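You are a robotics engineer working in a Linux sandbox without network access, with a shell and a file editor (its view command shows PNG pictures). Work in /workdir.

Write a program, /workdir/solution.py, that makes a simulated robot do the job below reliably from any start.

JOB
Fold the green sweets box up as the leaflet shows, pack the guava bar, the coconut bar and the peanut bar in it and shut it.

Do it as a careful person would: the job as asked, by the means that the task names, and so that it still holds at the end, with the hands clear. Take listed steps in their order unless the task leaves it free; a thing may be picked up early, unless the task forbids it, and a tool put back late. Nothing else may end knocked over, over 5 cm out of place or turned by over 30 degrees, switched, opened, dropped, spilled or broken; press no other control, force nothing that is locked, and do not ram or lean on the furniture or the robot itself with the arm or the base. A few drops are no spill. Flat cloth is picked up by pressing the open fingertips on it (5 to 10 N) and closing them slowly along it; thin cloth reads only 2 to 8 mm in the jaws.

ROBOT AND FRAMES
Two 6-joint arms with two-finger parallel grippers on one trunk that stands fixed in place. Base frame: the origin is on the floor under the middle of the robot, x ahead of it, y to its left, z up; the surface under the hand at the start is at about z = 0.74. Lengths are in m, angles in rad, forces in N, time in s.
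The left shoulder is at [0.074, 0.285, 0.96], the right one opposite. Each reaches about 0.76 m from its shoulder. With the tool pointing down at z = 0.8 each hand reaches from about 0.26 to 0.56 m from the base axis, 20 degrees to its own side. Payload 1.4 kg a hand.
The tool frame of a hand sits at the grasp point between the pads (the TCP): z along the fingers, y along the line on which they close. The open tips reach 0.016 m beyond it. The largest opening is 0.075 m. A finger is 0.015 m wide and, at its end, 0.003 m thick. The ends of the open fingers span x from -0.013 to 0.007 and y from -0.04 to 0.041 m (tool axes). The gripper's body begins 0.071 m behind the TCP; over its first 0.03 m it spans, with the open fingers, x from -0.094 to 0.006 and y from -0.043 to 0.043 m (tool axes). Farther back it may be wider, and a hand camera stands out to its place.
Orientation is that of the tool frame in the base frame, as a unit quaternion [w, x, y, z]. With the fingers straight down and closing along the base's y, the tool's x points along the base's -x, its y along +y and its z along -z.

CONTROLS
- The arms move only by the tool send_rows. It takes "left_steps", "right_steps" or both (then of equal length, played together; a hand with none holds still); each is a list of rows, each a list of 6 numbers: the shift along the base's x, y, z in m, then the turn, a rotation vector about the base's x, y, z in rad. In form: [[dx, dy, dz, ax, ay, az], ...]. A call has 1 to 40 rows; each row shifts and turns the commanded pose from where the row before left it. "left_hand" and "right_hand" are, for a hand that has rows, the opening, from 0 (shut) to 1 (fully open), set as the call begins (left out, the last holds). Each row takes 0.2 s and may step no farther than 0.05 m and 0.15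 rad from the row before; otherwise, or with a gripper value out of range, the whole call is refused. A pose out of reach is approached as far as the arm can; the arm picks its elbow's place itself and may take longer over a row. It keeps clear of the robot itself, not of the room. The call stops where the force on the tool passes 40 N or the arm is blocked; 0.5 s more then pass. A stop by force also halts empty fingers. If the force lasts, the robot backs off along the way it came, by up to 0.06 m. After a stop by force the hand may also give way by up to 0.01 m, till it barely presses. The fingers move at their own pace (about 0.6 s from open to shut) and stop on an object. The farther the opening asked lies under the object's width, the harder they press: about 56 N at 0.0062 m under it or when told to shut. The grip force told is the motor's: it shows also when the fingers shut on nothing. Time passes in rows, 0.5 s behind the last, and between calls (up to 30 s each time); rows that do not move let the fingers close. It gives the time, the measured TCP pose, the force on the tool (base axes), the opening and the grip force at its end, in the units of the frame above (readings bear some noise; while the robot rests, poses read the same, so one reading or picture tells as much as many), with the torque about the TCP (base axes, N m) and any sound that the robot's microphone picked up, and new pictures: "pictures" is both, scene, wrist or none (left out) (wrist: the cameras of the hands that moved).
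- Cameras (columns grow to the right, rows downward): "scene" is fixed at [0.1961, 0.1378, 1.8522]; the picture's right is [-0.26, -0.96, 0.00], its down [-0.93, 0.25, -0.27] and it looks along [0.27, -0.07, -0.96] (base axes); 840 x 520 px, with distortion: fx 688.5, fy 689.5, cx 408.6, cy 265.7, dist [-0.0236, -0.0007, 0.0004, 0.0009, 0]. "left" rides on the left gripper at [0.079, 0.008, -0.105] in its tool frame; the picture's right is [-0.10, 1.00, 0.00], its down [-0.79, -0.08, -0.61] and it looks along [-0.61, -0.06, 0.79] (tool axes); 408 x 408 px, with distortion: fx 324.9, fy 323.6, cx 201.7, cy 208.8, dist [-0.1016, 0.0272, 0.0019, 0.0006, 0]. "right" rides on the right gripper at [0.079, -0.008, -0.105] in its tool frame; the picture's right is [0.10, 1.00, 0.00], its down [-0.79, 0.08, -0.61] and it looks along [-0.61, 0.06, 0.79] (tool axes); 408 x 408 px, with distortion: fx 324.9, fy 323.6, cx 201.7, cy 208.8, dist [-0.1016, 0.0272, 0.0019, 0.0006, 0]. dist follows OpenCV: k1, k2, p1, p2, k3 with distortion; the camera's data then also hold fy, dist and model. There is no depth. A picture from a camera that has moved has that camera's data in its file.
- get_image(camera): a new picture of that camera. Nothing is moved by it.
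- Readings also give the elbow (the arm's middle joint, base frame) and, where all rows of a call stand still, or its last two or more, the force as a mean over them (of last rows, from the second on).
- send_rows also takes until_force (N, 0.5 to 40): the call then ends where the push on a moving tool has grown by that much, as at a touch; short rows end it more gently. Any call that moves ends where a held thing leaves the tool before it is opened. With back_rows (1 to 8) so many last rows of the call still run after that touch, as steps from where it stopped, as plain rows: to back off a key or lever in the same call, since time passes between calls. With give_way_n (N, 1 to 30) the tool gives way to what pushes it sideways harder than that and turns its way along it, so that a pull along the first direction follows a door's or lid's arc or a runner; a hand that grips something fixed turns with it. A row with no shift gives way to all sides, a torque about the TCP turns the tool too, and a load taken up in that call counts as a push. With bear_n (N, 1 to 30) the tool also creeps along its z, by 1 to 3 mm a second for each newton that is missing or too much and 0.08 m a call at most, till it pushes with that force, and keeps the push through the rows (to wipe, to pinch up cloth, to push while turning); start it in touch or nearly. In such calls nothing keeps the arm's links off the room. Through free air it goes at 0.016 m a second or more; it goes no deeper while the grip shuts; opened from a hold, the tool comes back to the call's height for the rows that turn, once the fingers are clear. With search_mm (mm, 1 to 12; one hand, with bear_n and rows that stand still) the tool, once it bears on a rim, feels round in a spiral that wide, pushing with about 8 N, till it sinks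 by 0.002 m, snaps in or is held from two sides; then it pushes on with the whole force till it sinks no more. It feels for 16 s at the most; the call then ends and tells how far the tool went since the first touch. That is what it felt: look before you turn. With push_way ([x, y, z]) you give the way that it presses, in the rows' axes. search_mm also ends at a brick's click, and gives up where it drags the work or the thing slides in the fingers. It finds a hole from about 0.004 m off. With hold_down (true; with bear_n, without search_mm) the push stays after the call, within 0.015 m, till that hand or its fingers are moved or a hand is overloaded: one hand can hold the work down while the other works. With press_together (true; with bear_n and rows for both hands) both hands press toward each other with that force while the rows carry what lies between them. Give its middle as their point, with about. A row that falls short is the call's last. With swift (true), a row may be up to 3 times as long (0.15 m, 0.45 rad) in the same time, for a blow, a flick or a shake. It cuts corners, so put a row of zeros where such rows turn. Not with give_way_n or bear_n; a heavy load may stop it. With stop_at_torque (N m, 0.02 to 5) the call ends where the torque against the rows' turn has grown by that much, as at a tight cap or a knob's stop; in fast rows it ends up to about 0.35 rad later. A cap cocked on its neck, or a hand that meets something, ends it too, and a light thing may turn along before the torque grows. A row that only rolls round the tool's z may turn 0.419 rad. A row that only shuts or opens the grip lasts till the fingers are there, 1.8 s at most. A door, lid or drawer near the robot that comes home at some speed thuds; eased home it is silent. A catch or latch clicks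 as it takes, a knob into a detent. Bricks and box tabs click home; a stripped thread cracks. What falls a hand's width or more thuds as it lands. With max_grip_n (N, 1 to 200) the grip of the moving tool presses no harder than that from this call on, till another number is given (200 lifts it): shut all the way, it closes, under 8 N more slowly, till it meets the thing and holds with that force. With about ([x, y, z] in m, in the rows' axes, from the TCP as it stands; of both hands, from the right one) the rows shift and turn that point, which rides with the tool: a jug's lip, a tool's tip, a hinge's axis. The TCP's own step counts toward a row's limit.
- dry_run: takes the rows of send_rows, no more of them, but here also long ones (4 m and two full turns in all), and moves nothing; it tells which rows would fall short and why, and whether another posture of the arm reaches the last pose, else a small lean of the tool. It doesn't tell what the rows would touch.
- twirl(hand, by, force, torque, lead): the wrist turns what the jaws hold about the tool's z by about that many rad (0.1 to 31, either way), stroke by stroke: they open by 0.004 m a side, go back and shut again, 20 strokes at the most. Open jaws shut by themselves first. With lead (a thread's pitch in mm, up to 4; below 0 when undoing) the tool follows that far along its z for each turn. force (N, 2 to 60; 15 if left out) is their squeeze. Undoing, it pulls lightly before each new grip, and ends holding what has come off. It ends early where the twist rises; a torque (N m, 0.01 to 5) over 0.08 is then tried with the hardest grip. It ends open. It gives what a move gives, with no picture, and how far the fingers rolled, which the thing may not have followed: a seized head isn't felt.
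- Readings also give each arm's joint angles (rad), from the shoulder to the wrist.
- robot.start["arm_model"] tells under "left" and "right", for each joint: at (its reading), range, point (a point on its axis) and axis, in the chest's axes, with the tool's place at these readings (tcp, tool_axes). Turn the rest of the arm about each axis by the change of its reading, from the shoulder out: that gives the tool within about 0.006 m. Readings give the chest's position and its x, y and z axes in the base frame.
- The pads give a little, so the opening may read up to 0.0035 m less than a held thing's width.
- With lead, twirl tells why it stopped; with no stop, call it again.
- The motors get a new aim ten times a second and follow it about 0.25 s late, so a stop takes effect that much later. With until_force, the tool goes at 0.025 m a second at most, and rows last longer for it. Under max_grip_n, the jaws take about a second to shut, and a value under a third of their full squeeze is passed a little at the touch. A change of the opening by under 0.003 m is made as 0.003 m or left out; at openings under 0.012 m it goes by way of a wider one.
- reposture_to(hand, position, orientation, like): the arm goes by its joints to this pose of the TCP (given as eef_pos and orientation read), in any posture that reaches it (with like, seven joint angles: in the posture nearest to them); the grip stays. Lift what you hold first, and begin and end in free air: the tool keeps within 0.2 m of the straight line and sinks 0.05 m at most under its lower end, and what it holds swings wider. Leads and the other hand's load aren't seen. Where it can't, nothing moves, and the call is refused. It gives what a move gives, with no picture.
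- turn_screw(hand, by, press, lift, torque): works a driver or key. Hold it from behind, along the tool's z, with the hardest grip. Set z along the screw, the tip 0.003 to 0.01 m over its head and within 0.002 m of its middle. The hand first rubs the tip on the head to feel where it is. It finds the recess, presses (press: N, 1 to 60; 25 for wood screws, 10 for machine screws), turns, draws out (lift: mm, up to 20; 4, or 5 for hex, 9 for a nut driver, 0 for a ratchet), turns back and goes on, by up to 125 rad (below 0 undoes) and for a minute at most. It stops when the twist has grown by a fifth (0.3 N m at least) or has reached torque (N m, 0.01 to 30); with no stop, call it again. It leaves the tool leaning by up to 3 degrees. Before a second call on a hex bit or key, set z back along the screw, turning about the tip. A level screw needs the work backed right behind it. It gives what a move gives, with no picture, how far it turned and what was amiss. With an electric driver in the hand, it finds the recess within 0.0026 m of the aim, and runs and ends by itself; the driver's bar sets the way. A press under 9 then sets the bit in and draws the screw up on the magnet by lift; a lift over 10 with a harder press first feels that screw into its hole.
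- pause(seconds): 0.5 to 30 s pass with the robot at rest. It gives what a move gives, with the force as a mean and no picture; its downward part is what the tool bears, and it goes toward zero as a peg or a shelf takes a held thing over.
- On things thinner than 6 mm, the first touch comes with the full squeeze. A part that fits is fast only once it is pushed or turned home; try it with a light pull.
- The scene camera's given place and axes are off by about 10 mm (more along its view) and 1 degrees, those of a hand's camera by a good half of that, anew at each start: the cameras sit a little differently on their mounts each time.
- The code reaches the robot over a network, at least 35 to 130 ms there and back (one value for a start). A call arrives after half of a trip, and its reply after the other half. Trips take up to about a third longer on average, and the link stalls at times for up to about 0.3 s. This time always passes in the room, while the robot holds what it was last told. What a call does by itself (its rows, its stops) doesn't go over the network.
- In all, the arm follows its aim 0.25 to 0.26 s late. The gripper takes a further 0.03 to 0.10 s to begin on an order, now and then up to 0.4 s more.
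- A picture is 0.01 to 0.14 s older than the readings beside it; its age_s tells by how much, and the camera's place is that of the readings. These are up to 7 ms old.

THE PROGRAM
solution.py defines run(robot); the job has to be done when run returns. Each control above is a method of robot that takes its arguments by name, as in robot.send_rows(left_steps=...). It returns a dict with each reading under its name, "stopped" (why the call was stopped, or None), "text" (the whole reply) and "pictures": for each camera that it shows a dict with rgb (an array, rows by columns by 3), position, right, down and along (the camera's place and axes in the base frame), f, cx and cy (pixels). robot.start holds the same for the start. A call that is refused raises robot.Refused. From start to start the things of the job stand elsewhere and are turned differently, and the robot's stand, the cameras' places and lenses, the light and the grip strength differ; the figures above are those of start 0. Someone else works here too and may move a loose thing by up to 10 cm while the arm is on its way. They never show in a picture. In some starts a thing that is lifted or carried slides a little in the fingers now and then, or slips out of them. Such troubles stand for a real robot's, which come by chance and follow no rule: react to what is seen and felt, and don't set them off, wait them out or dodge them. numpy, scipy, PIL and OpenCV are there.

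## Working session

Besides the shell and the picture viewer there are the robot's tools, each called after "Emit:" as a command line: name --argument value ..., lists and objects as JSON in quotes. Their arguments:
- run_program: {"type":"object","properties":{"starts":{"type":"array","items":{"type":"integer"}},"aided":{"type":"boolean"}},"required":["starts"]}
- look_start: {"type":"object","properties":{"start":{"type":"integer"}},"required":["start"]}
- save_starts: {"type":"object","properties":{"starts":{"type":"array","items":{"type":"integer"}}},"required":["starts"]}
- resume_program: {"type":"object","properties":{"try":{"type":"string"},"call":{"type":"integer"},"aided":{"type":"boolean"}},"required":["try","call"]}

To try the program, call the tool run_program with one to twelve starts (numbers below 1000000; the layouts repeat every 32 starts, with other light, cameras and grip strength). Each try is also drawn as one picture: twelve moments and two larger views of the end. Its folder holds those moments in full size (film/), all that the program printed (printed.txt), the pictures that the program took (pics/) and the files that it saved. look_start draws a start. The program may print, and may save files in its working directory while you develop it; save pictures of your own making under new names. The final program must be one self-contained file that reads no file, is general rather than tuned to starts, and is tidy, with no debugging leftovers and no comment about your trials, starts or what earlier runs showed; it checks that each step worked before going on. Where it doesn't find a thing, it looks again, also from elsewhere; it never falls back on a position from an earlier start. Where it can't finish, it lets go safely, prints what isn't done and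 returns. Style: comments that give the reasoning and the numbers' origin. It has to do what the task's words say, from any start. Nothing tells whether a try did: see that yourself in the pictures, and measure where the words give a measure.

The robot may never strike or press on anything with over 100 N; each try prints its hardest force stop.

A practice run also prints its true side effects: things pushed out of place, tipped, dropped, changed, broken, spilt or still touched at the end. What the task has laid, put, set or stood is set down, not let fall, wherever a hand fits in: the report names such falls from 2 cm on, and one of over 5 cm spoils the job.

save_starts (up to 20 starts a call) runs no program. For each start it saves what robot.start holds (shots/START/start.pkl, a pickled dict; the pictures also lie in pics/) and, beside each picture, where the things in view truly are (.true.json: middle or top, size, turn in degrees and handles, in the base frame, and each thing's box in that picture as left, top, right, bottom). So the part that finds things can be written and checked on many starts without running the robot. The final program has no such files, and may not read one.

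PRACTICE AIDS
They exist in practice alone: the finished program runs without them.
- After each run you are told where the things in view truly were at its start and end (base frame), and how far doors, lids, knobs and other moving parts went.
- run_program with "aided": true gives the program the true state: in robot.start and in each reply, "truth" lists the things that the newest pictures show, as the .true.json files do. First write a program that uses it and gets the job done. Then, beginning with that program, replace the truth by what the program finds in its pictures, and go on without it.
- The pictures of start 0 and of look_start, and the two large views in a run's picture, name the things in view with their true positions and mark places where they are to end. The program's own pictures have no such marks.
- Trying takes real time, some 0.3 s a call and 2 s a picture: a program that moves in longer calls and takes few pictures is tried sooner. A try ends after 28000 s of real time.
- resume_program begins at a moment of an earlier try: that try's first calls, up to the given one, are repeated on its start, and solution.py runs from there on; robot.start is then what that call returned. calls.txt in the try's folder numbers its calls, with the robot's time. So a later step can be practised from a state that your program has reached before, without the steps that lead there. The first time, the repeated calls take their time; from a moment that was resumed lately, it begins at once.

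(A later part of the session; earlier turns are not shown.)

```bash
cd /workdir; cat src/00*.py src/10_math.py src/20_arm.py src/25_box.py
```

```text
import re
from functools import cached_property
from typing import NamedTuple

import cv2
import numpy as np
from scipy import ndimage
from scipy.optimize import least_squares, minimize
from scipy.spatial.transform import Rotation

TABLE = 740.0                       # height of the table's top, from the task's sheet
UP = np.array([0.0, 0.0, 1.0])
DOWN = np.diag([-1.0, 1.0, -1.0])   # the tool with its fingers down, closing along y


class Trouble(Exception):
    """A step did not work."""


# ---------------------------------------------------------------- small geometry

def vec(*values):
    return np.array(values, float)


def length(v):
    return np.sqrt((v * v).sum(-1))


def unit(v):
    return v / (length(v)[..., None] + 1e-12)


def cross(a, b):
    return np.stack([a[..., 1] * b[..., 2] - a[..., 2] * b[..., 1],
                     a[..., 2] * b[..., 0] - a[..., 0] * b[..., 2],
                     a[..., 0] * b[..., 1] - a[..., 1] * b[..., 0]], -1)


def turn(rotvec):
    return cv2.Rodrigues(np.asarray(rotvec, float))[0]


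def turn_of(matrix):
    return Rotation.from_matrix(matrix).as_rotvec()


def rot_x(degrees):
    return turn([np.radians(degrees), 0, 0])


def rot_z(degrees):
    return turn([0, 0, np.radians(degrees)])


def heading(v):
    return np.degrees(np.arctan2(v[1], v[0]))


def wrap(degrees):
    return (degrees + 180) % 360 - 180


def hand(body, lean_x=0, lean_y=0):
    """Tool axes with the fingers down and the wrist leaning toward +x and +y by so many degrees.

    Each finger is a fin with one straight edge. Its slanted edge and the gripper's body point toward
    the heading `body`; the camera is on the other side and looks that way.
    """
    return turn(np.radians([-lean_y, lean_x, 0])) @ rot_z(body) @ DOWN


def hand_angles(axes):
    """The arguments of `hand` that give these tool axes."""
    back = -axes[:, 2]
    lean = unit(back[:2]) * np.degrees(np.arccos(np.clip(back[2], -1, 1)))
    return vec(heading(-(turn(np.radians([lean[1], -lean[0], 0])) @ axes)[:, 0]), *lean)


# ---------------------------------------------------------------- the arms

def picture_camera(picture):
    """The place and axes that the robot tells for a picture's camera."""
    axes = np.array([picture["right"], picture["down"], picture["along"]]).T
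    return vec(*picture["position"]) * 1000 - TABLE * UP, Rotation.from_matrix(axes).as_matrix()


class Arm:
    """One arm's kinematics, with the errors between its motors' readings and its real pose.

    A pose is (middle between the fingertips, tool axes). Calibration fills in `errors`.
    """

    JOINTS = [0, 1, 3, 4, 5, 6]     # the third of the seven readings is no joint on this robot
    FRICTION = vec(4, 14, 10, 6, 9, 8) / 1000       # rad by which a joint trails its command in free air
    STIFFNESS = vec(80, 80, 80, 10, 10, 10) * 1000  # N mm per rad, from pressing on the table
    SAG = vec(0, 2, 1, 12, 6, 0) / 1000             # rad per N m by which the links give beyond the motors
    SPARE = 0.07                                    # rad kept from each joint's end, to lead and press with
    TIP = 16                                        # from the TCP to the fingertips

    def __init__(self, name, start):
        model, chest = start["arm_model"][name], vec(*start["chest position"])
        self.name = name
        self.side = 1 if name == "left" else -1     # the sign of its shoulder's y
        self.zero = np.array(model["at"])[self.JOINTS]
        self.limits = np.array(model["range"])[self.JOINTS].T + [[self.SPARE], [-self.SPARE]]
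        self.points = (np.array(model["point"])[self.JOINTS] + chest) * 1000 - TABLE * UP
        self.axes = unit(np.array(model["axis"])[self.JOINTS])
        self.skew = cross(np.eye(3), self.axes[:, None])
        self.tool = Rotation.from_matrix(np.array(model["tool_axes"]).T).as_matrix()
        self.tip = (np.array(model["tcp"]) + chest) * 1000 - TABLE * UP + self.tool[:, 2] * self.TIP
        self.errors = np.zeros((3, 6))              # the camera's shift and turn; the joints' offsets; their sag
        self.table_colour = None                    # as this arm's camera sees it
        self.carries = None                         # the bar in its fingers
        self.read(start)
        self.forget_command()
        place, tool = self.chain(self.q)[:2]
        camera = picture_camera(start["pictures"][name])
        self.bracket = tool.T @ (camera[0] - place), tool.T @ camera[1]

    def read(self, reply):
        self.q = np.array(reply[self.name + "_joint angles"])[self.JOINTS]
        self.width = reply[self.name + "_gripper_width"] * 1000
        self.grip = reply[self.name + "_grip_force"]

    def forget_command(self):
        self.command = self.q.copy()                # what the motors were last told
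        self.goal = self.q.copy()                   # where they were meant to get by that
        self.lead = np.zeros(6)                     # the share of the command that beats friction
        self.bias = np.zeros(6)                     # the share that takes out a miss that was measured
        self.push = np.zeros(6)                     # the force and torque that the fingertips are to exert

    def chain(self, q):
        """Fingertips, tool axes, and each joint's point and axis of an ideal arm; q may be a stack."""
        angle = (q - self.zero)[..., None, None]
        steps = np.eye(3) + np.sin(angle) * self.skew + (1 - np.cos(angle)) * (self.skew @ self.skew)
        rotation, shift, points, axes = np.broadcast_to(np.eye(3), (*q.shape[:-1], 3, 3)), 0, [], []
        for j in range(6):
            points.append(rotation @ self.points[j] + shift)
            axes.append(rotation @ self.axes[j])
            rotation = rotation @ steps[..., j, :, :]
            shift = points[j] - rotation @ self.points[j]
        return rotation @ self.tip + shift, rotation @ self.tool, np.stack(points, -2), np.stack(axes, -2)

    def weight(self, q):
        """Torque (N m) of the arm's own weight at each joint, from rough link masses (kg)."""
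        place, tool, points, axes = self.chain(q)
        masses = vec(0, 1.2, 1.0, 0.4, 0.35, 0.6)[:, None]
        middles = points.copy()
        middles[..., 1:3, :] = (points[..., 1:3, :] + points[..., 2:4, :]) / 2
        middles[..., 3:5, :] = points[..., 4:6, :]
        middles[..., 5, :] = place + tool @ vec(-44, 0, -116)
        beyond = np.triu(np.ones((6, 6)))
        lever = beyond @ (masses * middles) - beyond @ masses * points
        return (cross(lever, -9.81 * UP) * axes).sum(-1) / 1000

    def real(self, q):
        return self.chain(q + self.errors[1] + (self.SAG + self.errors[2]) * self.weight(q))

    def pose(self, q=None):
        return self.real(self.q if q is None else q)[:2]

    def mount(self):
        """The camera's place and axes in the tool's frame, from the fingertips."""
        place, axes = self.bracket
        return place + axes @ self.errors[0, :3], axes @ turn(self.errors[0, 3:])

    def camera(self, q):
        (place, tool), (shift, axes) = self.pose(q), self.mount()
        return place + tool @ shift, tool @ axes

    def jacobian(self, q):
        place, tool, points, axes = self.real(q)
        return place, tool, np.vstack([cross(axes, place - points).T, axes.T])

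    def solve(self, pose, q=None, give=15):
        """The readings near q at which the hand really has this pose; None if there are none.

        Where a joint comes to its end, the fingertips still go to their place, and the hand may be
        turned by up to `give` degrees from what was asked.
        """
        if q is None:
            plane = heading(pose[0] - self.points[0])
            q = vec(np.radians(plane), 0.5, 1.4, 1.0, 1.57, np.radians(plane - hand_angles(pose[1])[0]))
        low, high = self.limits
        weights = vec(1, 1, 1, 25, 25, 25)
        q = np.clip(q, low, high)
        for _ in range(30):
            place, tool, jacobian = self.jacobian(q)
            miss = np.r_[pose[0] - place, turn_of(pose[1] @ tool.T)]
            free = np.ones(6, bool)
            for _ in range(3):
                part = jacobian * weights[:, None] * free
                step = np.linalg.solve(part.T @ part + np.eye(6), part.T @ (miss * weights))
                stuck = ((q <= low) & (step < 0)) | ((q >= high) & (step > 0))
                if not stuck.any():
                    break
                free &= ~stuck
            size = np.abs(step).max()
            q = np.clip(q + step * min(1, 0.4 / (size + 1e-9)), low, high)
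            if size < 0.002:
                return q if length(miss[:3]) < 3 and np.degrees(length(miss[3:])) < give + 0.3 else None
        return None

    def advance(self, q, push):
        """The row that takes the command on to these readings and this push."""
        before = self.chain(self.command)
        # Friction is met by leading each joint in the way that it is going.
        self.lead = np.clip(self.lead + 1.5 * (q - self.goal), -self.FRICTION, self.FRICTION)
        self.goal, self.push, self.command = q, push, q + self.lead + self.bias
        if push.any():
            self.command += self.jacobian(q)[2].T @ push / self.STIFFNESS
        after = self.chain(self.command)
        shift = after[0] - before[0] - (after[1] - before[1])[:, 2] * self.TIP
        return np.r_[shift / 1000, turn_of(after[1] @ before[1].T)]

    def margin(self, q):
        """How far the tightest joint is from where it may go (rad)."""
        return np.minimum(q - self.limits[0], self.limits[1] - q).min()


# ---------------------------------------------------------------- the box

CARD = 3.0                          # the card's thickness; the creases bend about its middle
LEFT, RIGHT = -1, 1                 # the box's sides, as signs of its x
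SIDES = (RIGHT, LEFT)


def make_panels():
    """Each panel's parent, a point of its crease, the way out from there, and its outline when flat.

    The box's frame: origin under the middle of the floor panel, y toward the lid, z up. The sizes were
    measured in hand-camera pictures of the flat blank.
    """
    def mirrored(half):
        return half + [(-x, y) for x, y in half[::-1]]

    panels = {
        "floor": (None, (0, 0), (0, 1), mirrored([(83.2, -56.6), (83.2, 56.6)])),
        "front": ("floor", (0, -56.6), (0, -1),
                  mirrored([(5.4, -109.9), (9.6, -114), (11, -119.4), (79.8, -119.4), (79.8, -56.6)])),
        "back": ("floor", (0, 56.6), (0, 1), mirrored([(79.8, 56.6), (79.8, 119.4)])),
        "lid": ("back", (0, 119.4), (0, 1), mirrored([(72.1, 119.4), (72.1, 229.1)])),
        "tuck": ("lid", (0, 229.1), (0, 1),
                 mirrored([(67.3, 229.1), (67.3, 268.5), (64.4, 275.4), (60.2, 280.8), (54.5, 284.3), (48, 286.3)]))}
    ear = [(79.8, 59), (131, 59), (132.5, 63), (132.5, 101.6), (107.5, 115.6), (79.8, 117.3)]
    wing = [(72.1, 121.9), (73.9, 121.9), (88.9, 127), (102, 136.6), (116.4, 153.8), (126, 169.2), (126, 203.9),
            (72.1, 222.9)]
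    for side in SIDES:
        for name, parent, crease, outline in (
                ("front ear", "front", 79.8, [(x, -y) for x, y in ear[::-1]]),
                ("back ear", "back", 79.8, ear),
                ("wing", "lid", 72.1, wing),
                ("outer", "floor", 83.2, [(83.2, -57.9), (146.3, -57.9), (146.3, 57.9), (83.2, 57.9)]),
                ("top", ("outer", side), 146.3, [(146.3, -57.9), (152.9, -53.8), (152.9, 53.8), (146.3, 57.9)]),
                ("inner", ("top", side), 152.9, [(152.9, -53.8), (214.6, -50.7), (214.6, 50.7), (152.9, 53.8)])):
            panels[name, side] = (parent, (side * crease, 0), (side, 0), [(side * x, y) for x, y in outline[::side]])
    return {name: (parent, vec(*crease, CARD / 2), vec(*out, 0), np.array([(x, y, CARD / 2) for x, y in outline]))
            for name, (parent, crease, out, outline) in panels.items()}


PANELS = make_panels()
NAMES = list(PANELS)
CREASES = NAMES[1:]                 # a crease has the name of the panel that swings on it


def hangs_on(name, crease):
    return name is not None and (name == crease or hangs_on(PANELS[name][0], crease))


HANGS = np.array([[hangs_on(name, crease) for crease in CREASES] for name in NAMES])


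def draw_plan():
    """The flat blank at two pixels a millimetre: each panel's number, and -1 beside the card."""
    plan = np.full((1200, 1200), -1, np.int8)
    for number, name in enumerate(NAMES):
        cv2.fillPoly(plan, [np.rint(PANELS[name][3][:, :2] * 2 + 600).astype(np.int32)], number)
    return plan


PLAN = draw_plan()


def panel_at(points):
    cells = np.clip(points[..., :2] * 2 + 600.5, 0, 1199).astype(int)
    return PLAN[cells[..., 1], cells[..., 0]]


def edge_points():
    """Points every 4 mm round each panel: their place, the edge's direction, their panel, and if it is cut.

    A crease is listed once for either way that it may face.
    """
    found = []
    for number, name in enumerate(NAMES):
        outline = PANELS[name][3]
        for a, b in zip(outline, np.roll(outline, -1, 0)):
            along = unit(b - a)
            for distance in np.arange(3, length(b - a) - 2, 4):
                point = a + along * distance
                beyond = panel_at(point + cross(along, UP) * 1.2)
                neighbour = NAMES[beyond] if beyond >= 0 else "air"
                if neighbour == PANELS[name][0]:
                    found += [(point, along, number, False), (point, -along, number, False)]
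                elif neighbour == "air" or PANELS[neighbour][0] != name:
                    found.append((point, along, number, True))
    return [np.array(column) for column in zip(*found)]


def face_points():
    """Points every 14 mm all over the blank, and their panels."""
    grid = np.mgrid[-210:211:14, -112:287:14, 0:1].reshape(3, -1).T + UP * CARD / 2
    return grid[panel_at(grid) >= 0], panel_at(grid)[panel_at(grid) >= 0]


EDGES = edge_points()
FACES = face_points()


def fold(angles):
    """For creases bent by these angles (degrees), the panels' turns and shifts from their flat places."""
    turns, shifts = [np.eye(3)], [np.zeros(3)]
    for name in CREASES:
        parent, crease, out, _ = PANELS[name]
        bend = turn(cross(out, UP) * np.radians(angles.get(name, 0)))
        turns.append(turns[NAMES.index(parent)] @ bend)
        shifts.append(shifts[NAMES.index(parent)] + turns[NAMES.index(parent)] @ crease - turns[-1] @ crease)
    return np.array(turns), np.array(shifts)


def on_panel(name, x, y, angles, off=0):
    """Where the blank's point (x, y) lies, taken `off` out from the card's outer face, and the way inward."""
    turns, shifts = fold(angles)
    number = NAMES.index(name)
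    return turns[number] @ vec(x, y, -off) + shifts[number], turns[number] @ UP


class Box:
    """Where the box lies and how its creases are bent."""

    def __init__(self, x, y, yaw, angles=()):
        self.place, self.axes = vec(x, y, 0), rot_z(yaw)
        self.angles = {name: 0.0 for name in CREASES} | dict(angles)

    @property
    def spot(self):
        return vec(*self.place[:2], heading(self.axes[:, 0]))

    def bent(self, angles):
        """A copy, lying level, with some creases bent otherwise."""
        return Box(*self.spot, self.angles | angles)

    def panels(self):
        """The panels' turns and shifts from the flat blank to the robot's frame."""
        turns, shifts = fold(self.angles)
        return self.axes @ turns, shifts @ self.axes.T + self.place

    def faces(self):
        turns, shifts = self.panels()
        return np.einsum("nij,nj->ni", turns[FACES[1]], FACES[0]) + shifts[FACES[1]]

    def edges(self):
        turns, shifts = self.panels()
        return np.einsum("nij,nj->ni", turns[EDGES[2]], EDGES[0]) + shifts[EDGES[2]]

    def points(self):
        return np.vstack([self.faces(), self.edges()])

    def depths(self, eye, rays):
        """How far along each ray each panel lies; infinite where the ray passes it by."""
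        turns, shifts = self.panels()
        eyes, ways = np.einsum("pji,pj->pi", turns, eye - shifts)[:, None], rays @ turns
        depth = (CARD / 2 - eyes[..., 2]) / (ways[..., 2] + 1e-9)
        hit = panel_at(eyes + ways * depth[..., None]) == np.arange(len(NAMES))[:, None]
        return np.where(hit & (depth > 0), depth, np.inf)

    def borders(self, eye):
        """Where green borders on something else as seen from `eye`: points, ways outward, panels.

        That is so along the box's outline, and along its cut edges, which are brown.
        """
        _, along, panel, cut = EDGES
        points, turns = self.edges(), self.panels()[0][panel]
        along, face = np.einsum("nij,nj->ni", turns, along), turns[..., 2]
        distance = length(points - eye)
        rays = (points - eye) / distance[:, None]
        facing = -(rays * face).sum(1)
        out = unit(cross(rays, along)) * np.where(cut, np.sign(facing), 1)[:, None]
        points = points + np.where(cut[:, None], face * np.sign(facing)[:, None], out) * CARD / 2
        depths = self.depths(eye, unit(points + out * 2 - eye))
        depths[panel[cut], cut] = np.inf
        behind = depths.min(0) - distance
        shows_cut = cut & (-(rays * cross(along, face)).sum(1) * CARD > distance / 180)    # two pixels wide
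        seen = (np.isinf(behind) | (shows_cut & (behind > 6))) & (~cut | (np.abs(facing) > 0.15))
        return points[seen], out[seen], panel[seen]

cat: 'src/00*.py': No such file or directory
```

```bash
cd /workdir; cat src/30_see.py src/32_calibrate.py src/34_bars.py
```

```text
# ---------------------------------------------------------------- seeing the box

class View:
    """A hand camera's picture, with the arm's readings of that moment."""

    def __init__(self, arm, picture):
        self.arm, self.q, self.picture = arm, arm.q.copy(), picture

    @property
    def camera(self):
        return self.arm.camera(self.q)

    def project(self, points, camera=None):
        """The pixels of points; far outside the picture for points that are out of view."""
        place, axes = camera or self.camera
        local, lens = (points - place) @ axes, self.picture
        x, y = (local[..., i] / np.maximum(local[..., 2], 1) for i in (0, 1))
        k1, k2, p1, p2, k3 = lens["dist"]
        r = np.minimum(x * x + y * y, 2.0)
        gain = 1 + r * (k1 + r * (k2 + r * k3))
        u = lens["f"] * (x * gain + 2 * p1 * x * y + p2 * (r + 2 * x * x)) + lens["cx"]
        v = lens["fy"] * (y * gain + p1 * (r + 2 * y * y) + 2 * p2 * x * y) + lens["cy"]
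        return np.stack([u, v], -1)

    @cached_property
    def tints(self):
        """Per pixel: green less red; green over red and blue over green, as shares; 1 if it shows anything.

        The table's colour counts as white, which takes out the camera's cast and brightness, and shade
        does not change the shares. Wide dark grey patches show nothing: they are the grippers.
        """
        colours = cv2.GaussianBlur(self.picture["rgb"] / self.arm.table_colour, (0, 0), 0.6)
        red, green, blue = colours.transpose(2, 0, 1)
        greenness, blueness = (green - red) / (green + red + 0.06), (blue - green) / (blue + green + 0.06)
        dark = ((colours.max(2) < 0.5) & (np.abs(greenness) < GREEN) & (blueness > -0.25)).astype(np.uint8)
        dark = cv2.dilate(cv2.morphologyEx(dark, cv2.MORPH_OPEN, np.ones((7, 7))), np.ones((3, 3)))
        return np.dstack([green - red, greenness, blueness, 1 - dark])


GREEN = 0.2                         # the card's greenness is about 0.4, the table's 0


def sample(image, pixels):
    pixels = np.clip(pixels, -1e4, 1e4).astype(np.float32)
    return cv2.remap(image, pixels[..., 0], pixels[..., 1], cv2.INTER_LINEAR)


def table_colour(views):
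    """The table's colour: it fills most of the pictures' upper part, above the fingers."""
    rgb = np.array([view.picture["rgb"][:160:4, ::4] for view in views], np.float32).reshape(-1, 3)
    return np.median(rgb[(rgb[:, 0] > 0.9 * rgb[:, 1]) & (rgb[:, 0] < 1.35 * rgb[:, 1])], axis=0)


def match_borders(view, tints, camera, box, reach):
    """Look across each border that the box should show for the end of the green, within `reach` pixels.

    Returns points, ways outward, panels, pixels per mm, and how many pixels outward the border is seen
    (NaN where it is missing).
    """
    points, out, panel = box.borders(camera[0])
    pixels = view.project(points, camera)
    across = view.project(points + out, camera) - pixels
    shown = (sample(tints, pixels[None] + unit(across) * vec(-3, 3)[:, None, None])[..., 3] > 0.99).all(0)
    points, out, panel, pixels, across = (part[shown] for part in (points, out, panel, pixels, across))
    if not shown.any():
        return points, out, panel, np.zeros(0), np.zeros(0)
    steps = np.arange(-reach - 3, reach + 3.1, 0.5)
    profiles = sample(tints, pixels[:, None] + unit(across)[:, None] * steps[:, None])
    excess, share, _, shows = profiles.transpose(2, 0, 1)
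    inside, outside = share[:, :-12], np.minimum(share[:, 9:-3], share[:, 12:])
    slope = -ndimage.gaussian_filter1d(excess, 1.2, axis=1, order=1)
    before, peak, after = slope[:, 5:-7], slope[:, 6:-6], slope[:, 7:-5]
    edge = ((inside > GREEN) & (outside < 0.6 * inside) & (shows[:, 12:] > 0.99)
            & (peak >= np.maximum(before, after)) & (peak > 0.002))
    score = np.where(edge, peak * np.exp(-2 * (steps[6:-6] / reach) ** 2), 0)
    best = np.arange(len(points)), score.argmax(1)
    fine = 0.25 * (before - after)[best] / ((before - 2 * peak + after)[best] - 1e-9)
    return points, out, panel, length(across), np.where(edge[best], steps[6:-6][best[1]] + fine, np.nan)


class Fit(NamedTuple):
    box: Box
    seen: int                       # points of its borders that the pictures show
    missing: int                    # and those that they should show but do not
    covariance: np.ndarray          # of its shift and turn

    @property
    def score(self):
        return self.seen - 0.5 * self.missing

    def holds(self, share=0.55, count=100):
        return self.seen >= max(count, share * (self.seen + self.missing))


def fit_box(views, box, doubts, loose=30, hover=False, reaches=(20, 14, 10, 7, 5, 4, 3, 3)):
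    """Move and bend the box till its borders lie on those in the pictures.

    It may be off by about `loose` mm, and each crease by its `doubts` in degrees. Play in the joints
    shifts each camera by about 1.5 mm and 0.3 degrees; with `hover` the box shifts and tilts instead.
    """
    box, cameras = box.bent({}), [view.camera for view in views]
    tints = [view.tints for view in views]
    spread = np.r_[(40, 40, 40, 0.1, 0.1, 0.2) if hover else (loose, loose, 1.5, 0.015, 0.015, loose / 150),
                   np.radians([doubts.get(name, 0) for name in CREASES]),
                   np.tile([1.5, 1.5, 1.5, 0.005, 0.005, 0.005], len(views)) * (not hover)] + 1e-6
    total = np.zeros(len(spread))
    for reach in reaches:
        turns, shifts = (part[1:] for part in box.panels())
        pivots = np.einsum("pij,pj->pi", turns, [PANELS[name][1] for name in CREASES]) + shifts
        hinges = np.einsum("pij,pj->pi", turns, [cross(PANELS[name][2], UP) for name in CREASES])
        rows, misses = [], []
        for i, view in enumerate(views):
            points, out, panel, scale, miss = match_borders(view, tints[i], cameras[i], box, reach)
            row = np.zeros((len(points), len(spread)))
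            row[:, :6] = np.hstack([out, cross(points - box.place, out)])
            row[:, 6:22] = (cross(hinges, points[:, None] - pivots) * out[:, None]).sum(2) * HANGS[panel]
            row[:, 22 + 6 * i:28 + 6 * i] = -np.hstack([out, cross(points - cameras[i][0], out)])
            rows.append(row * scale[:, None] * spread)
            misses.append(miss)
        rows, misses = np.vstack(rows), np.concatenate(misses)
        found = ~np.isnan(misses)
        rows, misses = rows[found], misses[found]
        step = np.zeros(len(spread))
        for _ in range(3):
            # Neighbouring points err alike, so each counts as if it were 1.5 pixels off.
            weights = 1 / 1.5 ** 2 / (1 + ((misses - rows @ step) / (reach / 3)) ** 2)
            normal = rows.T * weights @ rows + np.eye(len(spread))
            step = np.linalg.solve(normal, rows.T @ (weights * misses) - total)
        total += step
        step = step * spread
        box.place, box.axes = box.place + step[:3], turn(step[3:6]) @ box.axes
        box.angles = {name: box.angles[name] + change for name, change in zip(CREASES, np.degrees(step[6:22]))}
        cameras = [(place + move[:3], turn(move[3:]) @ axes)
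                   for (place, axes), move in zip(cameras, step[22:].reshape(-1, 6))]
    seen = (np.abs(misses) < 1.5).sum()
    return Fit(box, seen, len(found) - seen, (np.linalg.inv(normal) * np.outer(spread, spread))[:6, :6])


CELL = 4                            # mm; maps of the table reach from x = 0 to 900 and from y = -700 to 700
CELLS = np.mgrid[0:900:CELL, -700:700:CELL, 0:1].transpose(1, 2, 3, 0)[:, :, 0].astype(float)


def cell_of(points):
    """The map's row and column under points, as an index."""
    cells = np.rint((points[..., :2] - CELLS[0, 0, :2]) / CELL).astype(int)
    return np.clip(cells[..., 0], 0, CELLS.shape[0] - 1), np.clip(cells[..., 1], 0, CELLS.shape[1] - 1)


def from_above(views, verdicts, height=0):
    """A map of what the views say, from -1 to 1, as if all that they show lay at this height.

    verdicts: for each view a picture of two layers, its verdict and whether it shows anything.
    """
    seen = np.array([sample(image, view.project(CELLS + UP * height)) for view, image in zip(views, verdicts)])
    return ((seen[..., 0] * seen[..., 1]).sum(0) / (seen[..., 1].sum(0) + 0.2)).astype(np.float32)


def verdict(view, what):
    """Per pixel: how surely it shows this thing, from -1 to 1, and whether it shows anything.

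    The numbers are the tints that lie midway between the thing's own and those of its surroundings.
    """
    _, green, blue, shows = view.tints.transpose(2, 0, 1)
    margins = {"card": [(green - GREEN) / 0.05],
               "table": [(0.08 - np.abs(green)) / 0.02, (0.028 - blue) / 0.01, (blue + 0.15) / 0.02],
               "guava": [(-0.25 - green) / 0.12, (blue + 0.12) / 0.05],
               "peanut": [(-0.27 - blue) / 0.1, (green + 0.25) / 0.05],
               "coconut": [(blue - 0.028) / 0.02, (green + 0.1) / 0.05]}[what]
    return np.dstack([np.clip(np.min(margins, axis=0), -1, 1), shows])


def search_box(views, box, yaws):
    """Of all places on the table and these turns, those at which the box's faces are seen green best."""
    points, verdicts = Box(0, 0, 0, box.angles).faces()[::2], [verdict(view, "card") for view in views]
    levels, rim = 16 * np.rint(points[:, 2] / 16), 80
    maps = {level: np.pad(from_above(views, verdicts, level), rim) for level in set(levels)}
    rows, columns = CELLS.shape[:2]
    best = -np.inf, box
    for yaw in yaws:
        cells = np.rint(points @ rot_z(yaw).T / CELL).astype(int) + rim
        score = sum(maps[level][i:i + rows, j:j + columns] for (i, j, _), level in zip(cells, levels))
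        if score.max() > best[0]:
            best = score.max(), Box(*CELLS.reshape(-1, 3)[score.argmax(), :2], yaw, box.angles)
    return best[1]


# ---------------------------------------------------------------- calibrating the arms

# The corners of the open fingertips that a hand's camera sees, from the gripper's given sizes.
SEEN_TIPS = np.array([(6, -39.2, 0), (6, 39.2, 0)])


def find_fingertips(views):
    """Pixels of the two open fingers' ends. They are dark in every picture; the ground behind changes."""
    stack = np.array([view.picture["rgb"].max(2) for view in views], np.float32)
    image = cv2.GaussianBlur(np.percentile(stack, 75, axis=0), (0, 0), 0.6)
    tips, zoom = [], 4
    for column in (40, 218):        # wide windows round where the camera's given place puts the tips
        window = cv2.resize(image[110:270, column:column + 150], None, fx=zoom, fy=zoom)
        dark, light = np.percentile(window[-60:], 15), np.median(window[:100])
        for _ in range(2):
            labels = cv2.connectedComponents((window < (dark + light) / 2).astype(np.uint8))[1]
            rows, columns = np.nonzero(labels == np.bincount(labels[-1], minlength=2)[1:].argmax() + 1)
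            if not len(rows):
                raise Trouble("the fingertips do not show in the pictures")
            top, middle = max(rows.min(), 5 * zoom), columns[rows <= rows.min() + 3 * zoom].mean()
            light = np.median(window[top - 5 * zoom:top - 2 * zoom, max(0, int(middle) - 8):int(middle) + 8])
        tips.append((column + (middle + 0.5) / zoom - 0.5, 110 + top / zoom - 0.5))
    return np.array(tips)


class Sighting:
    """The flat blank as one camera saw it: its size is known, so it tells where that camera really was."""

    def __init__(self, view, guess):
        fit = fit_box([view], guess, {}, hover=True, reaches=(48, 36, 26, 18, 12, 8, 5, 4, 3, 3))
        self.view, self.good, box = view, fit.holds(0.6, 70), fit.box
        place, axes = view.camera
        self.local = axes.T @ (box.place - place), axes.T @ box.axes
        # Play in the joints adds about 0.8 mm and 0.2 degrees at the fingertips.
        play = np.diag([0.8] * 3 + [0.003] * 3)
        play[:3, 3:] = cross(np.eye(3), box.place - view.arm.pose(view.q)[0]).T * 0.003
        self.weights = np.linalg.inv(np.linalg.cholesky(fit.covariance * 0.5 + play @ play.T))


def calibrate(arms, sets, tips):
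    """Fit the arms' errors to sets of sightings, each with the rough (x, y, turn) of the blank that it shows.

    Returns the blanks' true spots, and for each set the share of its sightings that agree with them.
    """
    # The sheet's figures: cameras off by 6 mm (more along their view) and 0.6 degrees, hands by a few degrees.
    spread = np.array([(6, 6, 12, 0.01, 0.01, 0.01), (0.02, 0.04, 0.04, 0.06, 0.025, 0.025),
                       (1e-4, 0.002, 0.002, 0.006, 0.006, 1e-4)])
    guesses = np.array([spot for spot, _ in sets])
    groups = [[(number, s) for number, (_, sightings) in enumerate(sets) for s in sightings if s.view.arm is arm]
              for arm in arms]
    if not all(groups):
        raise Trouble("a hand's camera has not seen the blank")

    def misses(x):
        spots = guesses + x[36:].reshape(-1, 3) * (10, 10, 1)
        priors, sighted = [x[:36]], []
        for arm, errors, group in zip(arms, x[:36].reshape(2, 3, 6), groups):
            arm.errors = errors * spread
            priors.append((group[0][1].view.project(SEEN_TIPS, arm.mount()) - tips[arm]).ravel() / 0.7)
            spot = spots[[number for number, _ in group]]
            place, axes = arm.camera(np.array([s.view.q for _, s in group]))
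            place = place + np.einsum("nij,nj->ni", axes, [s.local[0] for _, s in group])
            axes = axes @ np.array([s.local[1] for _, s in group])
            twist = Rotation.from_matrix(axes) * Rotation.from_rotvec(-np.radians(spot[:, 2:]) * UP)
            off = np.hstack([place - spot * (1, 1, 0), twist.as_rotvec()])
            sighted.append(np.einsum("nij,nj->ni", [s.weights for _, s in group], off))
        return np.concatenate(priors), np.vstack(sighted), spots

    x = np.r_[np.ravel([arm.errors / spread for arm in arms]), np.zeros(guesses.size)]
    for scale in (np.inf, 12, 6, 4):
        # A sighting that disagrees with the rest counts for less and less.
        trust = 1 / np.sqrt(1 + (length(misses(x)[1])[:, None] / scale) ** 2)
        x = least_squares(lambda x: np.r_[(m := misses(x))[0], (m[1] * trust).ravel()], x, max_nfev=5).x
    _, sighted, spots = misses(x)
    numbers = np.array([number for group in groups for number, _ in group])
    return spots, [np.mean(length(sighted[numbers == number]) < 8) for number in range(len(sets))]


# ---------------------------------------------------------------- seeing the bars

BARS = ("guava", "coconut", "peanut")
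BAR = vec(85, 42, 17)               # a bar's length, width and height, measured in pictures


class Bar:
    """A bar's middle and axes: x along it, z out of its upper face."""

    def __init__(self, name, place, axes):
        self.name, self.place, self.axes = name, place, axes

    @property
    def spot(self):
        return vec(*self.place[:2], heading(self.axes[:, 0]))

    def points(self):
        """Points all through the bar."""
        return (np.mgrid[-1:1:23j, -1:1:12j, -1:1:2j].reshape(3, -1).T * BAR / 2) @ self.axes.T + self.place


def search_bar(views, name, allowed, height=0):
    """The likeliest place, among the allowed cells, of a bar that lies at this height."""
    votes = from_above(views, [verdict(view, name) for view in views], height + BAR[2])
    square = np.mgrid[-16:17, -16:17, 0:1].transpose(1, 2, 3, 0)[:, :, 0] * CELL
    best = -np.inf, None
    for yaw in range(-90, 90, 6):
        beyond = (np.abs(square @ rot_z(yaw)) - BAR / 2).max(2)
        face, ring = beyond < 0, (beyond > 3) & (beyond < 15)
        score = np.where(allowed, cv2.filter2D(votes, -1, face / face.sum() - ring / ring.sum()), -2)
        if score.max() > best[0]:
            place = CELLS.reshape(-1, 3)[score.argmax()] + UP * (height + BAR[2] / 2)
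            best = score.max(), Bar(name, place, rot_z(yaw))
    return best[1]


def fit_bar(view, bar, free=(1, 1, 0, 0, 0, 1)):
    """Shift and turn a bar, along and about those of its axes that are free, onto its wrapper's outline.

    Returns the bar, how clearly its worst edge shows (0 to 1), and how many of its four edges are in view.
    """
    image, camera = verdict(view, bar.name), view.camera
    image[..., 0] = cv2.morphologyEx(image.prod(2), cv2.MORPH_CLOSE, np.ones((5, 5)))     # without the print
    outs = np.array([(1, 0, 0), (-1, 0, 0), (0, 1, 0), (0, -1, 0)])[:, None]
    rim = (outs + cross(outs, UP) * np.linspace(-0.8, 0.8, 12)[:, None] + UP) * BAR / 2
    bands = outs * vec(0.8, 1.6, 2.5, 4, 6, 9)[:, None, None, None]

    def moved(x):
        change = np.zeros(6)
        change[np.flatnonzero(free)] = x
        return Bar(bar.name, bar.place + bar.axes @ change[:3], bar.axes @ turn(change[3:] / 40))

    def contrast(x):
        # Inside lies the upper face. Outside begins at the foot of the sides that face the camera.
        trial = moved(x)
        facing = (((camera[0] - trial.place) @ trial.axes - rim) * outs).sum(2) > 0
        points = np.array([rim - bands, rim + bands - facing[..., None] * UP * BAR[2]])
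        pixels = view.project(points @ trial.axes.T + trial.place, camera)
        inside, outside = sample(image, pixels.reshape(12, -1, 2)).reshape(2, 6, 4, 12, 2)
        return (inside - outside)[..., 0] / 2, np.minimum(inside, outside)[..., 1]

    x = np.zeros(sum(free))
    for size in (6, 2):
        options = {"initial_simplex": x + size * np.eye(len(x) + 1, len(x)), "xatol": 0.1, "fatol": 1}
        x = minimize(lambda x: -contrast(x)[0].sum(), x, method="Nelder-Mead", options=options).x
    clear, shown = (part[2] for part in contrast(x))
    in_view = shown.sum(1) > 5
    edges = (clear * shown).sum(1)[in_view] / shown.sum(1)[in_view]
    return moved(x), min(edges, default=0), in_view.sum()
```

```bash
cd /workdir; cat src/40_move.py src/45_table.py src/50_job.py
```

```text
# ---------------------------------------------------------------- moving

def pose(place, axes, force=(0, 0, 0), torque=(0, 0, 0)):
    """Where the fingertips are to be, the tool's axes, and what they are to exert there (N and N mm)."""
    return vec(*place), axes, vec(*force, *torque)


def shifted(start, x=0, y=0, z=0, force=(0, 0, 0)):
    return pose(start[0] + (x, y, z), start[1], force)


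class Rig:
    """Both arms: turns the poses that the hands are really to take into rows, and keeps the readings."""

    FAST = 35                       # mm a row through free air

    def __init__(self, robot):
        self.robot = robot
        self.left, self.right = self.arms = [Arm(name, robot.start) for name in ("left", "right")]
        self.heard = ""

    def other(self, arm):
        return self.left if arm is self.right else self.right

    def path(self, arm, poses, step=FAST, ramp=4):
        """Joint readings and pushes along straight lines through the poses, by `step` mm and `ramp` N a row."""
        goals = [(arm.goal, arm.push)]
        place, axes = arm.pose(arm.goal)
        here = np.r_[place, hand_angles(axes)]
        for place, axes, wanted in poses:
            there, push = np.r_[place, hand_angles(axes)], goals[-1][1]
            # A row may turn 8.6 degrees; slow moves turn more slowly in proportion.
            count = int(max(length((there - here)[:3]) / step, length((there - here)[3:]) / min(6.3, step * 0.7),
                            length((wanted - push)[:3]) / ramp)) + 1
            for share in np.arange(1, count + 1) / count:
                between = here + (there - here) * share
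                q = arm.solve((between[:3], hand(*between[3:])), goals[-1][0])
                if q is None:
                    raise Trouble(f"the {arm.name} hand cannot reach {place.round()}")
                goals.append((q, push + (wanted - push) * share))
            here = there
        return goals[1:] or goals

    def play(self, goals, openings=(), wait=0, look=False, **options):
        """Run the arms' lists of goals together; with `look`, return their cameras' views at the end.

        An arm that is pressing on something takes part, so that it keeps its command.
        """
        goals = {arm: [(arm.goal, arm.push)] for arm in self.arms if arm.push.any()} | goals
        total, done = max(map(len, goals.values())) + wait + look, 0
        while done < total:
            rows, ends = {arm: [] for arm in goals}, []
            while done < total and len(ends) < 36:
                steps = {arm: arm.advance(*path[min(done, len(path) - 1)]) for arm, path in goals.items()}
                parts = int(max(max(length(step[:3]) / 0.048, length(step[3:]) / 0.145) for step in steps.values())) + 1
                for arm, step in steps.items():
                    rows[arm] += [(step / parts).tolist()] * parts
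                done += 1
                ends += [done] * parts
            call = {arm.name + "_steps": steps for arm, steps in rows.items()}
            call |= {arm.name + "_hand": float(np.clip(width / 75, 0, 1)) for arm, width in dict(openings).items()}
            if look and done == total:
                call["pictures"] = "wrist"
            try:
                reply = self.robot.send_rows(**call, **options)
            except self.robot.Refused as refusal:
                for arm in goals:
                    arm.forget_command()
                raise Trouble(f"a move was refused: {refusal}")
            for arm in self.arms:
                arm.read(reply)
            self.heard += reply.get("heard") or ""
            if reply["stopped"] or "short by" in reply["text"]:
                # The robot has dropped the rest of the call and holds the arms where they are.
                for arm in goals:
                    arm.forget_command()
                if "left the tool" not in (reply["stopped"] or "") or any(arm.carries for arm in goals):
                    raise Trouble("a hand was stopped on its way")
                # Card that springs out from between the fingers ends a call too; that does no harm.
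                done = ends[min(int(re.search(r"\d+", reply["stopped"])[0]), len(ends)) - 1] - 1
        return [View(arm, reply["pictures"][arm.name]) for arm in goals] if look else None

    def move(self, arm, *poses, step=FAST, ramp=4, opening=None, **options):
        return self.play({arm: self.path(arm, poses, step, ramp)}, () if opening is None else {arm: opening}, **options)

    def move_both(self, lefts, rights, step=FAST, opening=None, **options):
        goals = {arm: self.path(arm, poses, step) for arm, poses in zip(self.arms, (lefts, rights))}
        return self.play(goals, () if opening is None else dict.fromkeys(self.arms, opening), **options)

    def settle(self, arm):
        """In free air: take out what the hand is off its goal, by correcting the command."""
        for _ in range(3):
            if length(arm.pose()[0] - arm.pose(arm.goal)[0]) < 1:
                break
            miss = arm.goal - arm.q
            arm.bias = arm.bias + 0.8 * miss
            arm.lead = np.clip(arm.lead + miss, -arm.FRICTION, arm.FRICTION)
            self.move(arm)


# ---------------------------------------------------------------- room on the table

def distance_to(points):
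    """A map of how far each cell is from the nearest of these points."""
    empty = np.ones(CELLS.shape[:2], bool)
    empty[cell_of(points)] = False
    return ndimage.distance_transform_edt(empty) * CELL


class Table:
    """Maps of the table without the box and the bars, from views of it while the blank is flat.

    room: how far each cell is from anything that stands on the table or was not seen.
    support: how far it is from that and from the table's edge.
    """

    def __init__(self, views, blank):
        bare = ndimage.binary_opening(from_above(views, [verdict(view, "table") for view in views]) > 0, np.ones((4, 4)))
        under = distance_to(blank.points()) < 11
        patches = ndimage.label(bare | under)[0]
        bare &= patches == patches[cell_of(blank.place)]
        # Patches that are narrower than two bars are bars, shade or glare.
        other = ~bare & ~under
        other &= ndimage.maximum_filter(ndimage.minimum_filter(other, 25), 35)
        # Between the table's near edge and the robot's trunk is only air.
        top = np.zeros(bare.shape, np.uint8)
        cv2.fillConvexPoly(top, cv2.convexHull(np.argwhere(bare)[:, ::-1].astype(np.int32)), 1)
        air = (np.cumsum(top, 0) == 0) & (CELLS[..., 0] > 110) & (CELLS[..., 0] < 400)
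        self.room = ndimage.distance_transform_edt(~other | air) * CELL
        self.support = ndimage.distance_transform_edt(~other & (top > 0)) * CELL


def outside_of_hand(opening):
    """Points on the outside of a hand, in the tool's frame from the fingertips (measured in pictures)."""
    fin = ((0, -4), (8, -11), (16, -19), (27, -31), (38, -43), (48, -59), (58, -75), (66, -94))    # depth, slant
    fingers = [(x, side * (opening / 2 + thick), -depth) for depth, slant in fin for x in np.linspace(slant, 7, 5)
               for side in SIDES for thick in (0, 3 + 0.22 * depth)]
    blocks = np.mgrid[-94:7:6j, -43:43:5j, -87:-88], np.mgrid[70:100:3j, -23:23:3j, -148:-116:2j], \
        np.mgrid[-75:-13:3j, -31:31:3j, -230:-120:4j]        # the gripper's body, the camera and the wrist
    return np.vstack([fingers, *(block.reshape(3, -1).T for block in blocks)])


def between(start, end, count):
    """So many spots (x, y, turn) evenly along the way from start to end, both included; these may be stacks."""
    way = (end - start) * (1, 1, 0) + wrap(end - start) * UP
    return start[..., None, :] + way[..., None, :] * np.linspace(0, 1, count)[:, None]


def laid(points, spots):
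    """Where points of a thing come to lie when it is at each of these spots."""
    turned = np.exp(1j * np.radians(spots[..., 2:])) * (points[:, 0] + 1j * points[:, 1])
    return np.stack([turned.real, turned.imag], -1) + spots[..., None, :2]


def route(start, goal, room):
    """Spots along a short way for the flat blank, with one bend in it, that keeps its outline off things."""
    outline = EDGES[0][EDGES[3]][::5]
    bends = np.vstack([goal, np.mgrid[310:471:40, -240:121:40, -180:180:15].reshape(3, -1).T])
    ways = np.concatenate([between(start, bends, 8), between(bends, goal, 8)[:, 1:]], 1)
    rims = laid(outline, ways)
    travel = length(np.diff(rims, axis=1)).max(2)
    tight = np.maximum(0, 45 - room[cell_of(rims[:, 1:])]) / 10
    bend = ways[(travel * (1 + tight.max(2) ** 2 + 0.1 * (tight ** 2).sum(2))).sum(1).argmin(), 7]
    legs = [(a, b, length(np.diff(laid(outline, between(a, b, 8)), axis=0)).sum(0).max())
            for a, b in ((start, bend), (bend, goal))]
    return np.vstack([start, *(between(a, b, int(rim / 30) + 2)[1:] for a, b, rim in legs if rim > 1)])


# ---------------------------------------------------------------- keeping track of things

class Job(Rig):
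    """What the robot knows of the things on the table, and the looking that keeps it up to date."""

    def __init__(self, robot):
        super().__init__(robot)
        self.box, self.table = Box(0, 0, 0), None
        self.bars, self.packed = {}, []
        self.locked = set()         # creases that the finished side walls hold fast
        self.tips, self.sightings = {}, []

    # ---- where the hands may go

    def heights(self, without=None):
        """A map of how high things stand, a little widened."""
        heights = np.where(self.table.room > 8, 0.0, 1000)
        for thing in (self.box, *(bar for name, bar in self.bars.items() if name != without)):
            points = thing.points()
            np.maximum.at(heights, cell_of(points), np.where(points[:, 2] > 2 * CARD, points[:, 2] + 3, 0))
        return ndimage.maximum_filter(heights, 3)

    def allows(self, arm, goal, heights, opening=75, give=3):
        """Whether the hand reaches this pose and is clear of everything there."""
        points = outside_of_hand(opening) @ goal[1].T + goal[0]
        camera = goal[0] + goal[1] @ arm.bracket[0]
        if (np.maximum(points[:, 2], 0) < heights[cell_of(points)]).any() or (camera[0] < 205 and camera[2] < 170):
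            return False            # the robot keeps a low camera that far from its trunk
        return arm.solve(goal[:2], give=give) is not None

    def travel(self, arm, goal, **options):
        """Go to a pose by way of a height that clears the bars and the box's walls."""
        place, axes = arm.pose(arm.goal)
        height = max(place[2], goal[0][2], 110)
        return self.move(arm, pose((*place[:2], height), axes), pose((*goal[0][:2], height), goal[1]), goal, **options)

    def rest(self, arm):
        """Take a hand out of the other's way."""
        self.travel(arm, pose((300, 420 * arm.side, 230), DOWN))

    def withdraw(self):
        """Let go of the card and draw the hands back along their fingers."""
        for arm in sorted(self.arms, key=lambda arm: -arm.pose()[0][2]):
            arm.carries = None
            for steps in ((0,), (60,), (60,)):
                place, axes = arm.pose(arm.goal)
                if place[2] < 170 or arm.push.any():
                    way = unit(UP * 0.3 - axes[:, 2])
                    try:
                        self.move(arm, pose(place + way * steps[0], axes), step=12, max_grip_n=200, wait=1,
                                  opening=None if steps[0] else arm.width + 14)
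                    except Trouble:
                        pass        # the next stretch starts from wherever the hand has got to

    # ---- looking

    def survey(self):
        """Views of the whole table, from higher up than the box's lid can stand."""
        views = []
        for x, y, lean in ((250, 130, 8), (250, 380, 8), (380, 380, -10), (380, 130, -10)):
            stations = [[pose((x, y * arm.side, 255), hand(0, lean))] for arm in self.arms]
            views += self.move_both(*stations, opening=75, look=True)
        return views

    def doubts(self):
        """By how many degrees each crease may have moved unasked: friction holds it only within a band."""
        return {name: 5 if abs(angle) > 6 else 2 for name, angle in self.box.angles.items() if name not in self.locked}

    def look(self, expected=()):
        """Take the hands to either side of the box, and see where it is and how the expected creases stand."""
        box = self.box.bent(dict(expected))
        tall = [y for _, y, z in box.faces() if z > 100]
        stations = []
        for arm in self.arms:
            out = max([170] + [(y - box.place[1]) * arm.side + 100 for y in tall])
            axes = hand(-0.5 * arm.side * heading(vec(90, out)), -15, 15 * arm.side)
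            place, now = arm.pose(arm.goal)
            goal = pose((np.clip(box.place[0] - 90, 280, 340), box.place[1] + arm.side * out, 190), axes)
            stations.append([pose((*place[:2], max(place[2], 100)), now), goal])
        views = self.move_both(*stations, opening=75, look=True)
        fit = self.see(views, box, dict(expected))
        if not fit.holds():
            fit = self.see(views, search_box(views, box, box.spot[2] + np.arange(-60, 61, 4)), dict(expected))
        if not fit.holds():
            views = self.survey()
            fit = self.see(views, search_box(views, box, range(0, 360, 4)), dict(expected))
        if not fit.holds(0.4):
            raise Trouble("the box is not to be seen")
        self.box = fit.box.bent({})

    def see(self, views, box, unsure):
        """The best fit of the box to the views, trying each unsure crease at other angles too."""
        doubts = self.doubts() | dict.fromkeys(unsure, 12)
        best = fit_box(views, box, doubts)
        for crease in unsure:
            start = best.box if best.holds(0.4) else box
            for angle in range(0, 125, 20):
                if abs(angle - best.box.angles[crease]) > 10:
                    trial = fit_box(views, start.bent({crease: angle}), doubts)
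                    best = trial if trial.score > best.score + 6 else best
        return best

    def confirm(self, views, loose=4):
        """Before or during a step: the box must still be where it was, within about `loose` mm."""
        fit = fit_box(views, self.box, self.doubts(), loose, reaches=(4 * loose, 2 * loose, 7, 5, 4, 3, 3))
        if fit.holds(0.5, 40):
            self.box = Box(*fit.box.spot, self.box.angles)
        elif fit.missing > 60 and not fit.holds(0.3, 0):
            raise Trouble("the box is not where it was")

    def ensure(self, what, done, step, tries=4):
        """Try a step till it is seen to be done. The step returns how it expects the creases to stand."""
        for _ in range(tries):
            if done():
                return
            self.working = {}
            try:
                step(self)
            except Trouble as trouble:
                print(f"Trying again to {what}: {trouble}.")
                self.withdraw()
            self.look(self.working)
        if not done():
            raise Trouble(f"it did not work to {what}")

    # ---- calibrating

    # Hand turns like those of the work to come: the body's heading inward, the lean forward and outward.
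    LOOKS = ((0, 0, 10), (-55, -10, 15), (60, -10, 28), (0, -30, 0), (0, -10, 45), (90, 0, 45), (-90, 0, 48),
             (-25, -15, 30), (90, -25, 22), (-70, -22, 0), (30, 5, 0))

    def calibrate(self, views, looks):
        """Look at the flat blank with each hand turned in these ways, and fit the arms' errors to all seen so far."""
        views, heights = list(views), ndimage.maximum_filter(self.heights(), 9)
        for arm in self.arms:
            self.rest(self.other(arm))
            shift, camera = arm.mount()
            middle = self.box.place + self.box.axes @ vec(0, 45, 0) + vec(0, 40 * arm.side, 0)
            for body, forward, outward in looks:
                axes = hand(-body * arm.side, forward, outward * arm.side)
                place = middle - axes @ (shift + 300 * camera @ unit(vec(0, -0.3, 1)))
                place[2] = max(place[2], 90)
                home = unit(vec(400, 200 * arm.side, place[2]) - place)
                goals = (pose(place + home * distance, axes) for distance in range(0, 201, 40))
                goal = next((goal for goal in goals if self.allows(arm, goal, heights, give=8)), None)
                if goal:
                    views += self.move(arm, goal, opening=75, wait=1, look=True)
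        sightings = [sighting for view in views if (sighting := Sighting(view, self.box)).good]
        sets = self.sightings + [(self.box.spot, sightings)]
        spots, agree = calibrate(self.arms, sets, self.tips)
        if len(sightings) < len(views) / 2 or agree[-1] < 0.75:
            raise Trouble("the views of the blank do not agree")
        self.box, self.sightings = Box(*spots[-1]), sets

    def get_bearings(self):
        """Find the blank, the table's free room and the bars, and calibrate the arms roughly."""
        views = self.survey()
        for arm in self.arms:
            own = [view for view in views if view.arm is arm]
            arm.table_colour, self.tips[arm] = table_colour(own), find_fingertips(own)
        self.box = search_box(views, Box(0, 0, 0), range(0, 360, 4))
        self.table = Table(views, self.box)
        self.calibrate(views, self.LOOKS[:3])
        self.table = Table(views, self.box)
        self.find_bars(views)

    def find_bars(self, views):
        """Find the bars that are still on the table in views of all of it."""
        for name in BARS:
            if name not in self.packed:
                self.bars[name] = search_bar(views, name, self.table.support > 15)


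class Hand:
    """One arm at work on the box. Its poses are given in the box's frame, and mirrored for the left side."""

    def __init__(self, job, arm, side=RIGHT):
        self.job, self.arm, self.side = job, arm, side

    def placed(self, local, box=None):
        (place, axes, push), box = local, box or self.job.box
        mirror = box.axes * (self.side, 1, 1)
        return pose(box.place + mirror @ place, mirror @ axes * (1, self.side, 1),
                    mirror @ push[:3], mirror @ push[3:] * self.side)

    def go(self, *poses, **options):
        return self.job.move(self.arm, *map(self.placed, poses), **options)

    def approach(self, *poses, **options):
        """Go to where a touch begins, and see from there that nobody has moved the box meanwhile."""
        self.job.confirm(self.go(*poses, look=True, **options))
        self.go(poses[-1])
        self.settle()

    def settle(self):
        self.job.settle(self.arm)

    def hold_down(self, x, y, axes, force=18):
        """Press the shut fingertips on a flat panel."""
        self.approach(pose((x, y, 60), axes), pose((x, y, 28), axes), opening=0)
        self.go(pose((x, y, 1), axes), pose((x, y, 1), axes, -force * UP), step=6)

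    def lift_off(self, up=50):
        place, axes = self.arm.pose(self.arm.goal)
        self.job.move(self.arm, pose(place, axes), pose(place + UP * up, axes), step=10, ramp=6)


def hands_at(job, side):
    """With the lid away from the robot: the hand on this side of the box, and the other."""
    own, other = (job.right, job.left)[::side]
    return Hand(job, own, side), Hand(job, other, -side)
```

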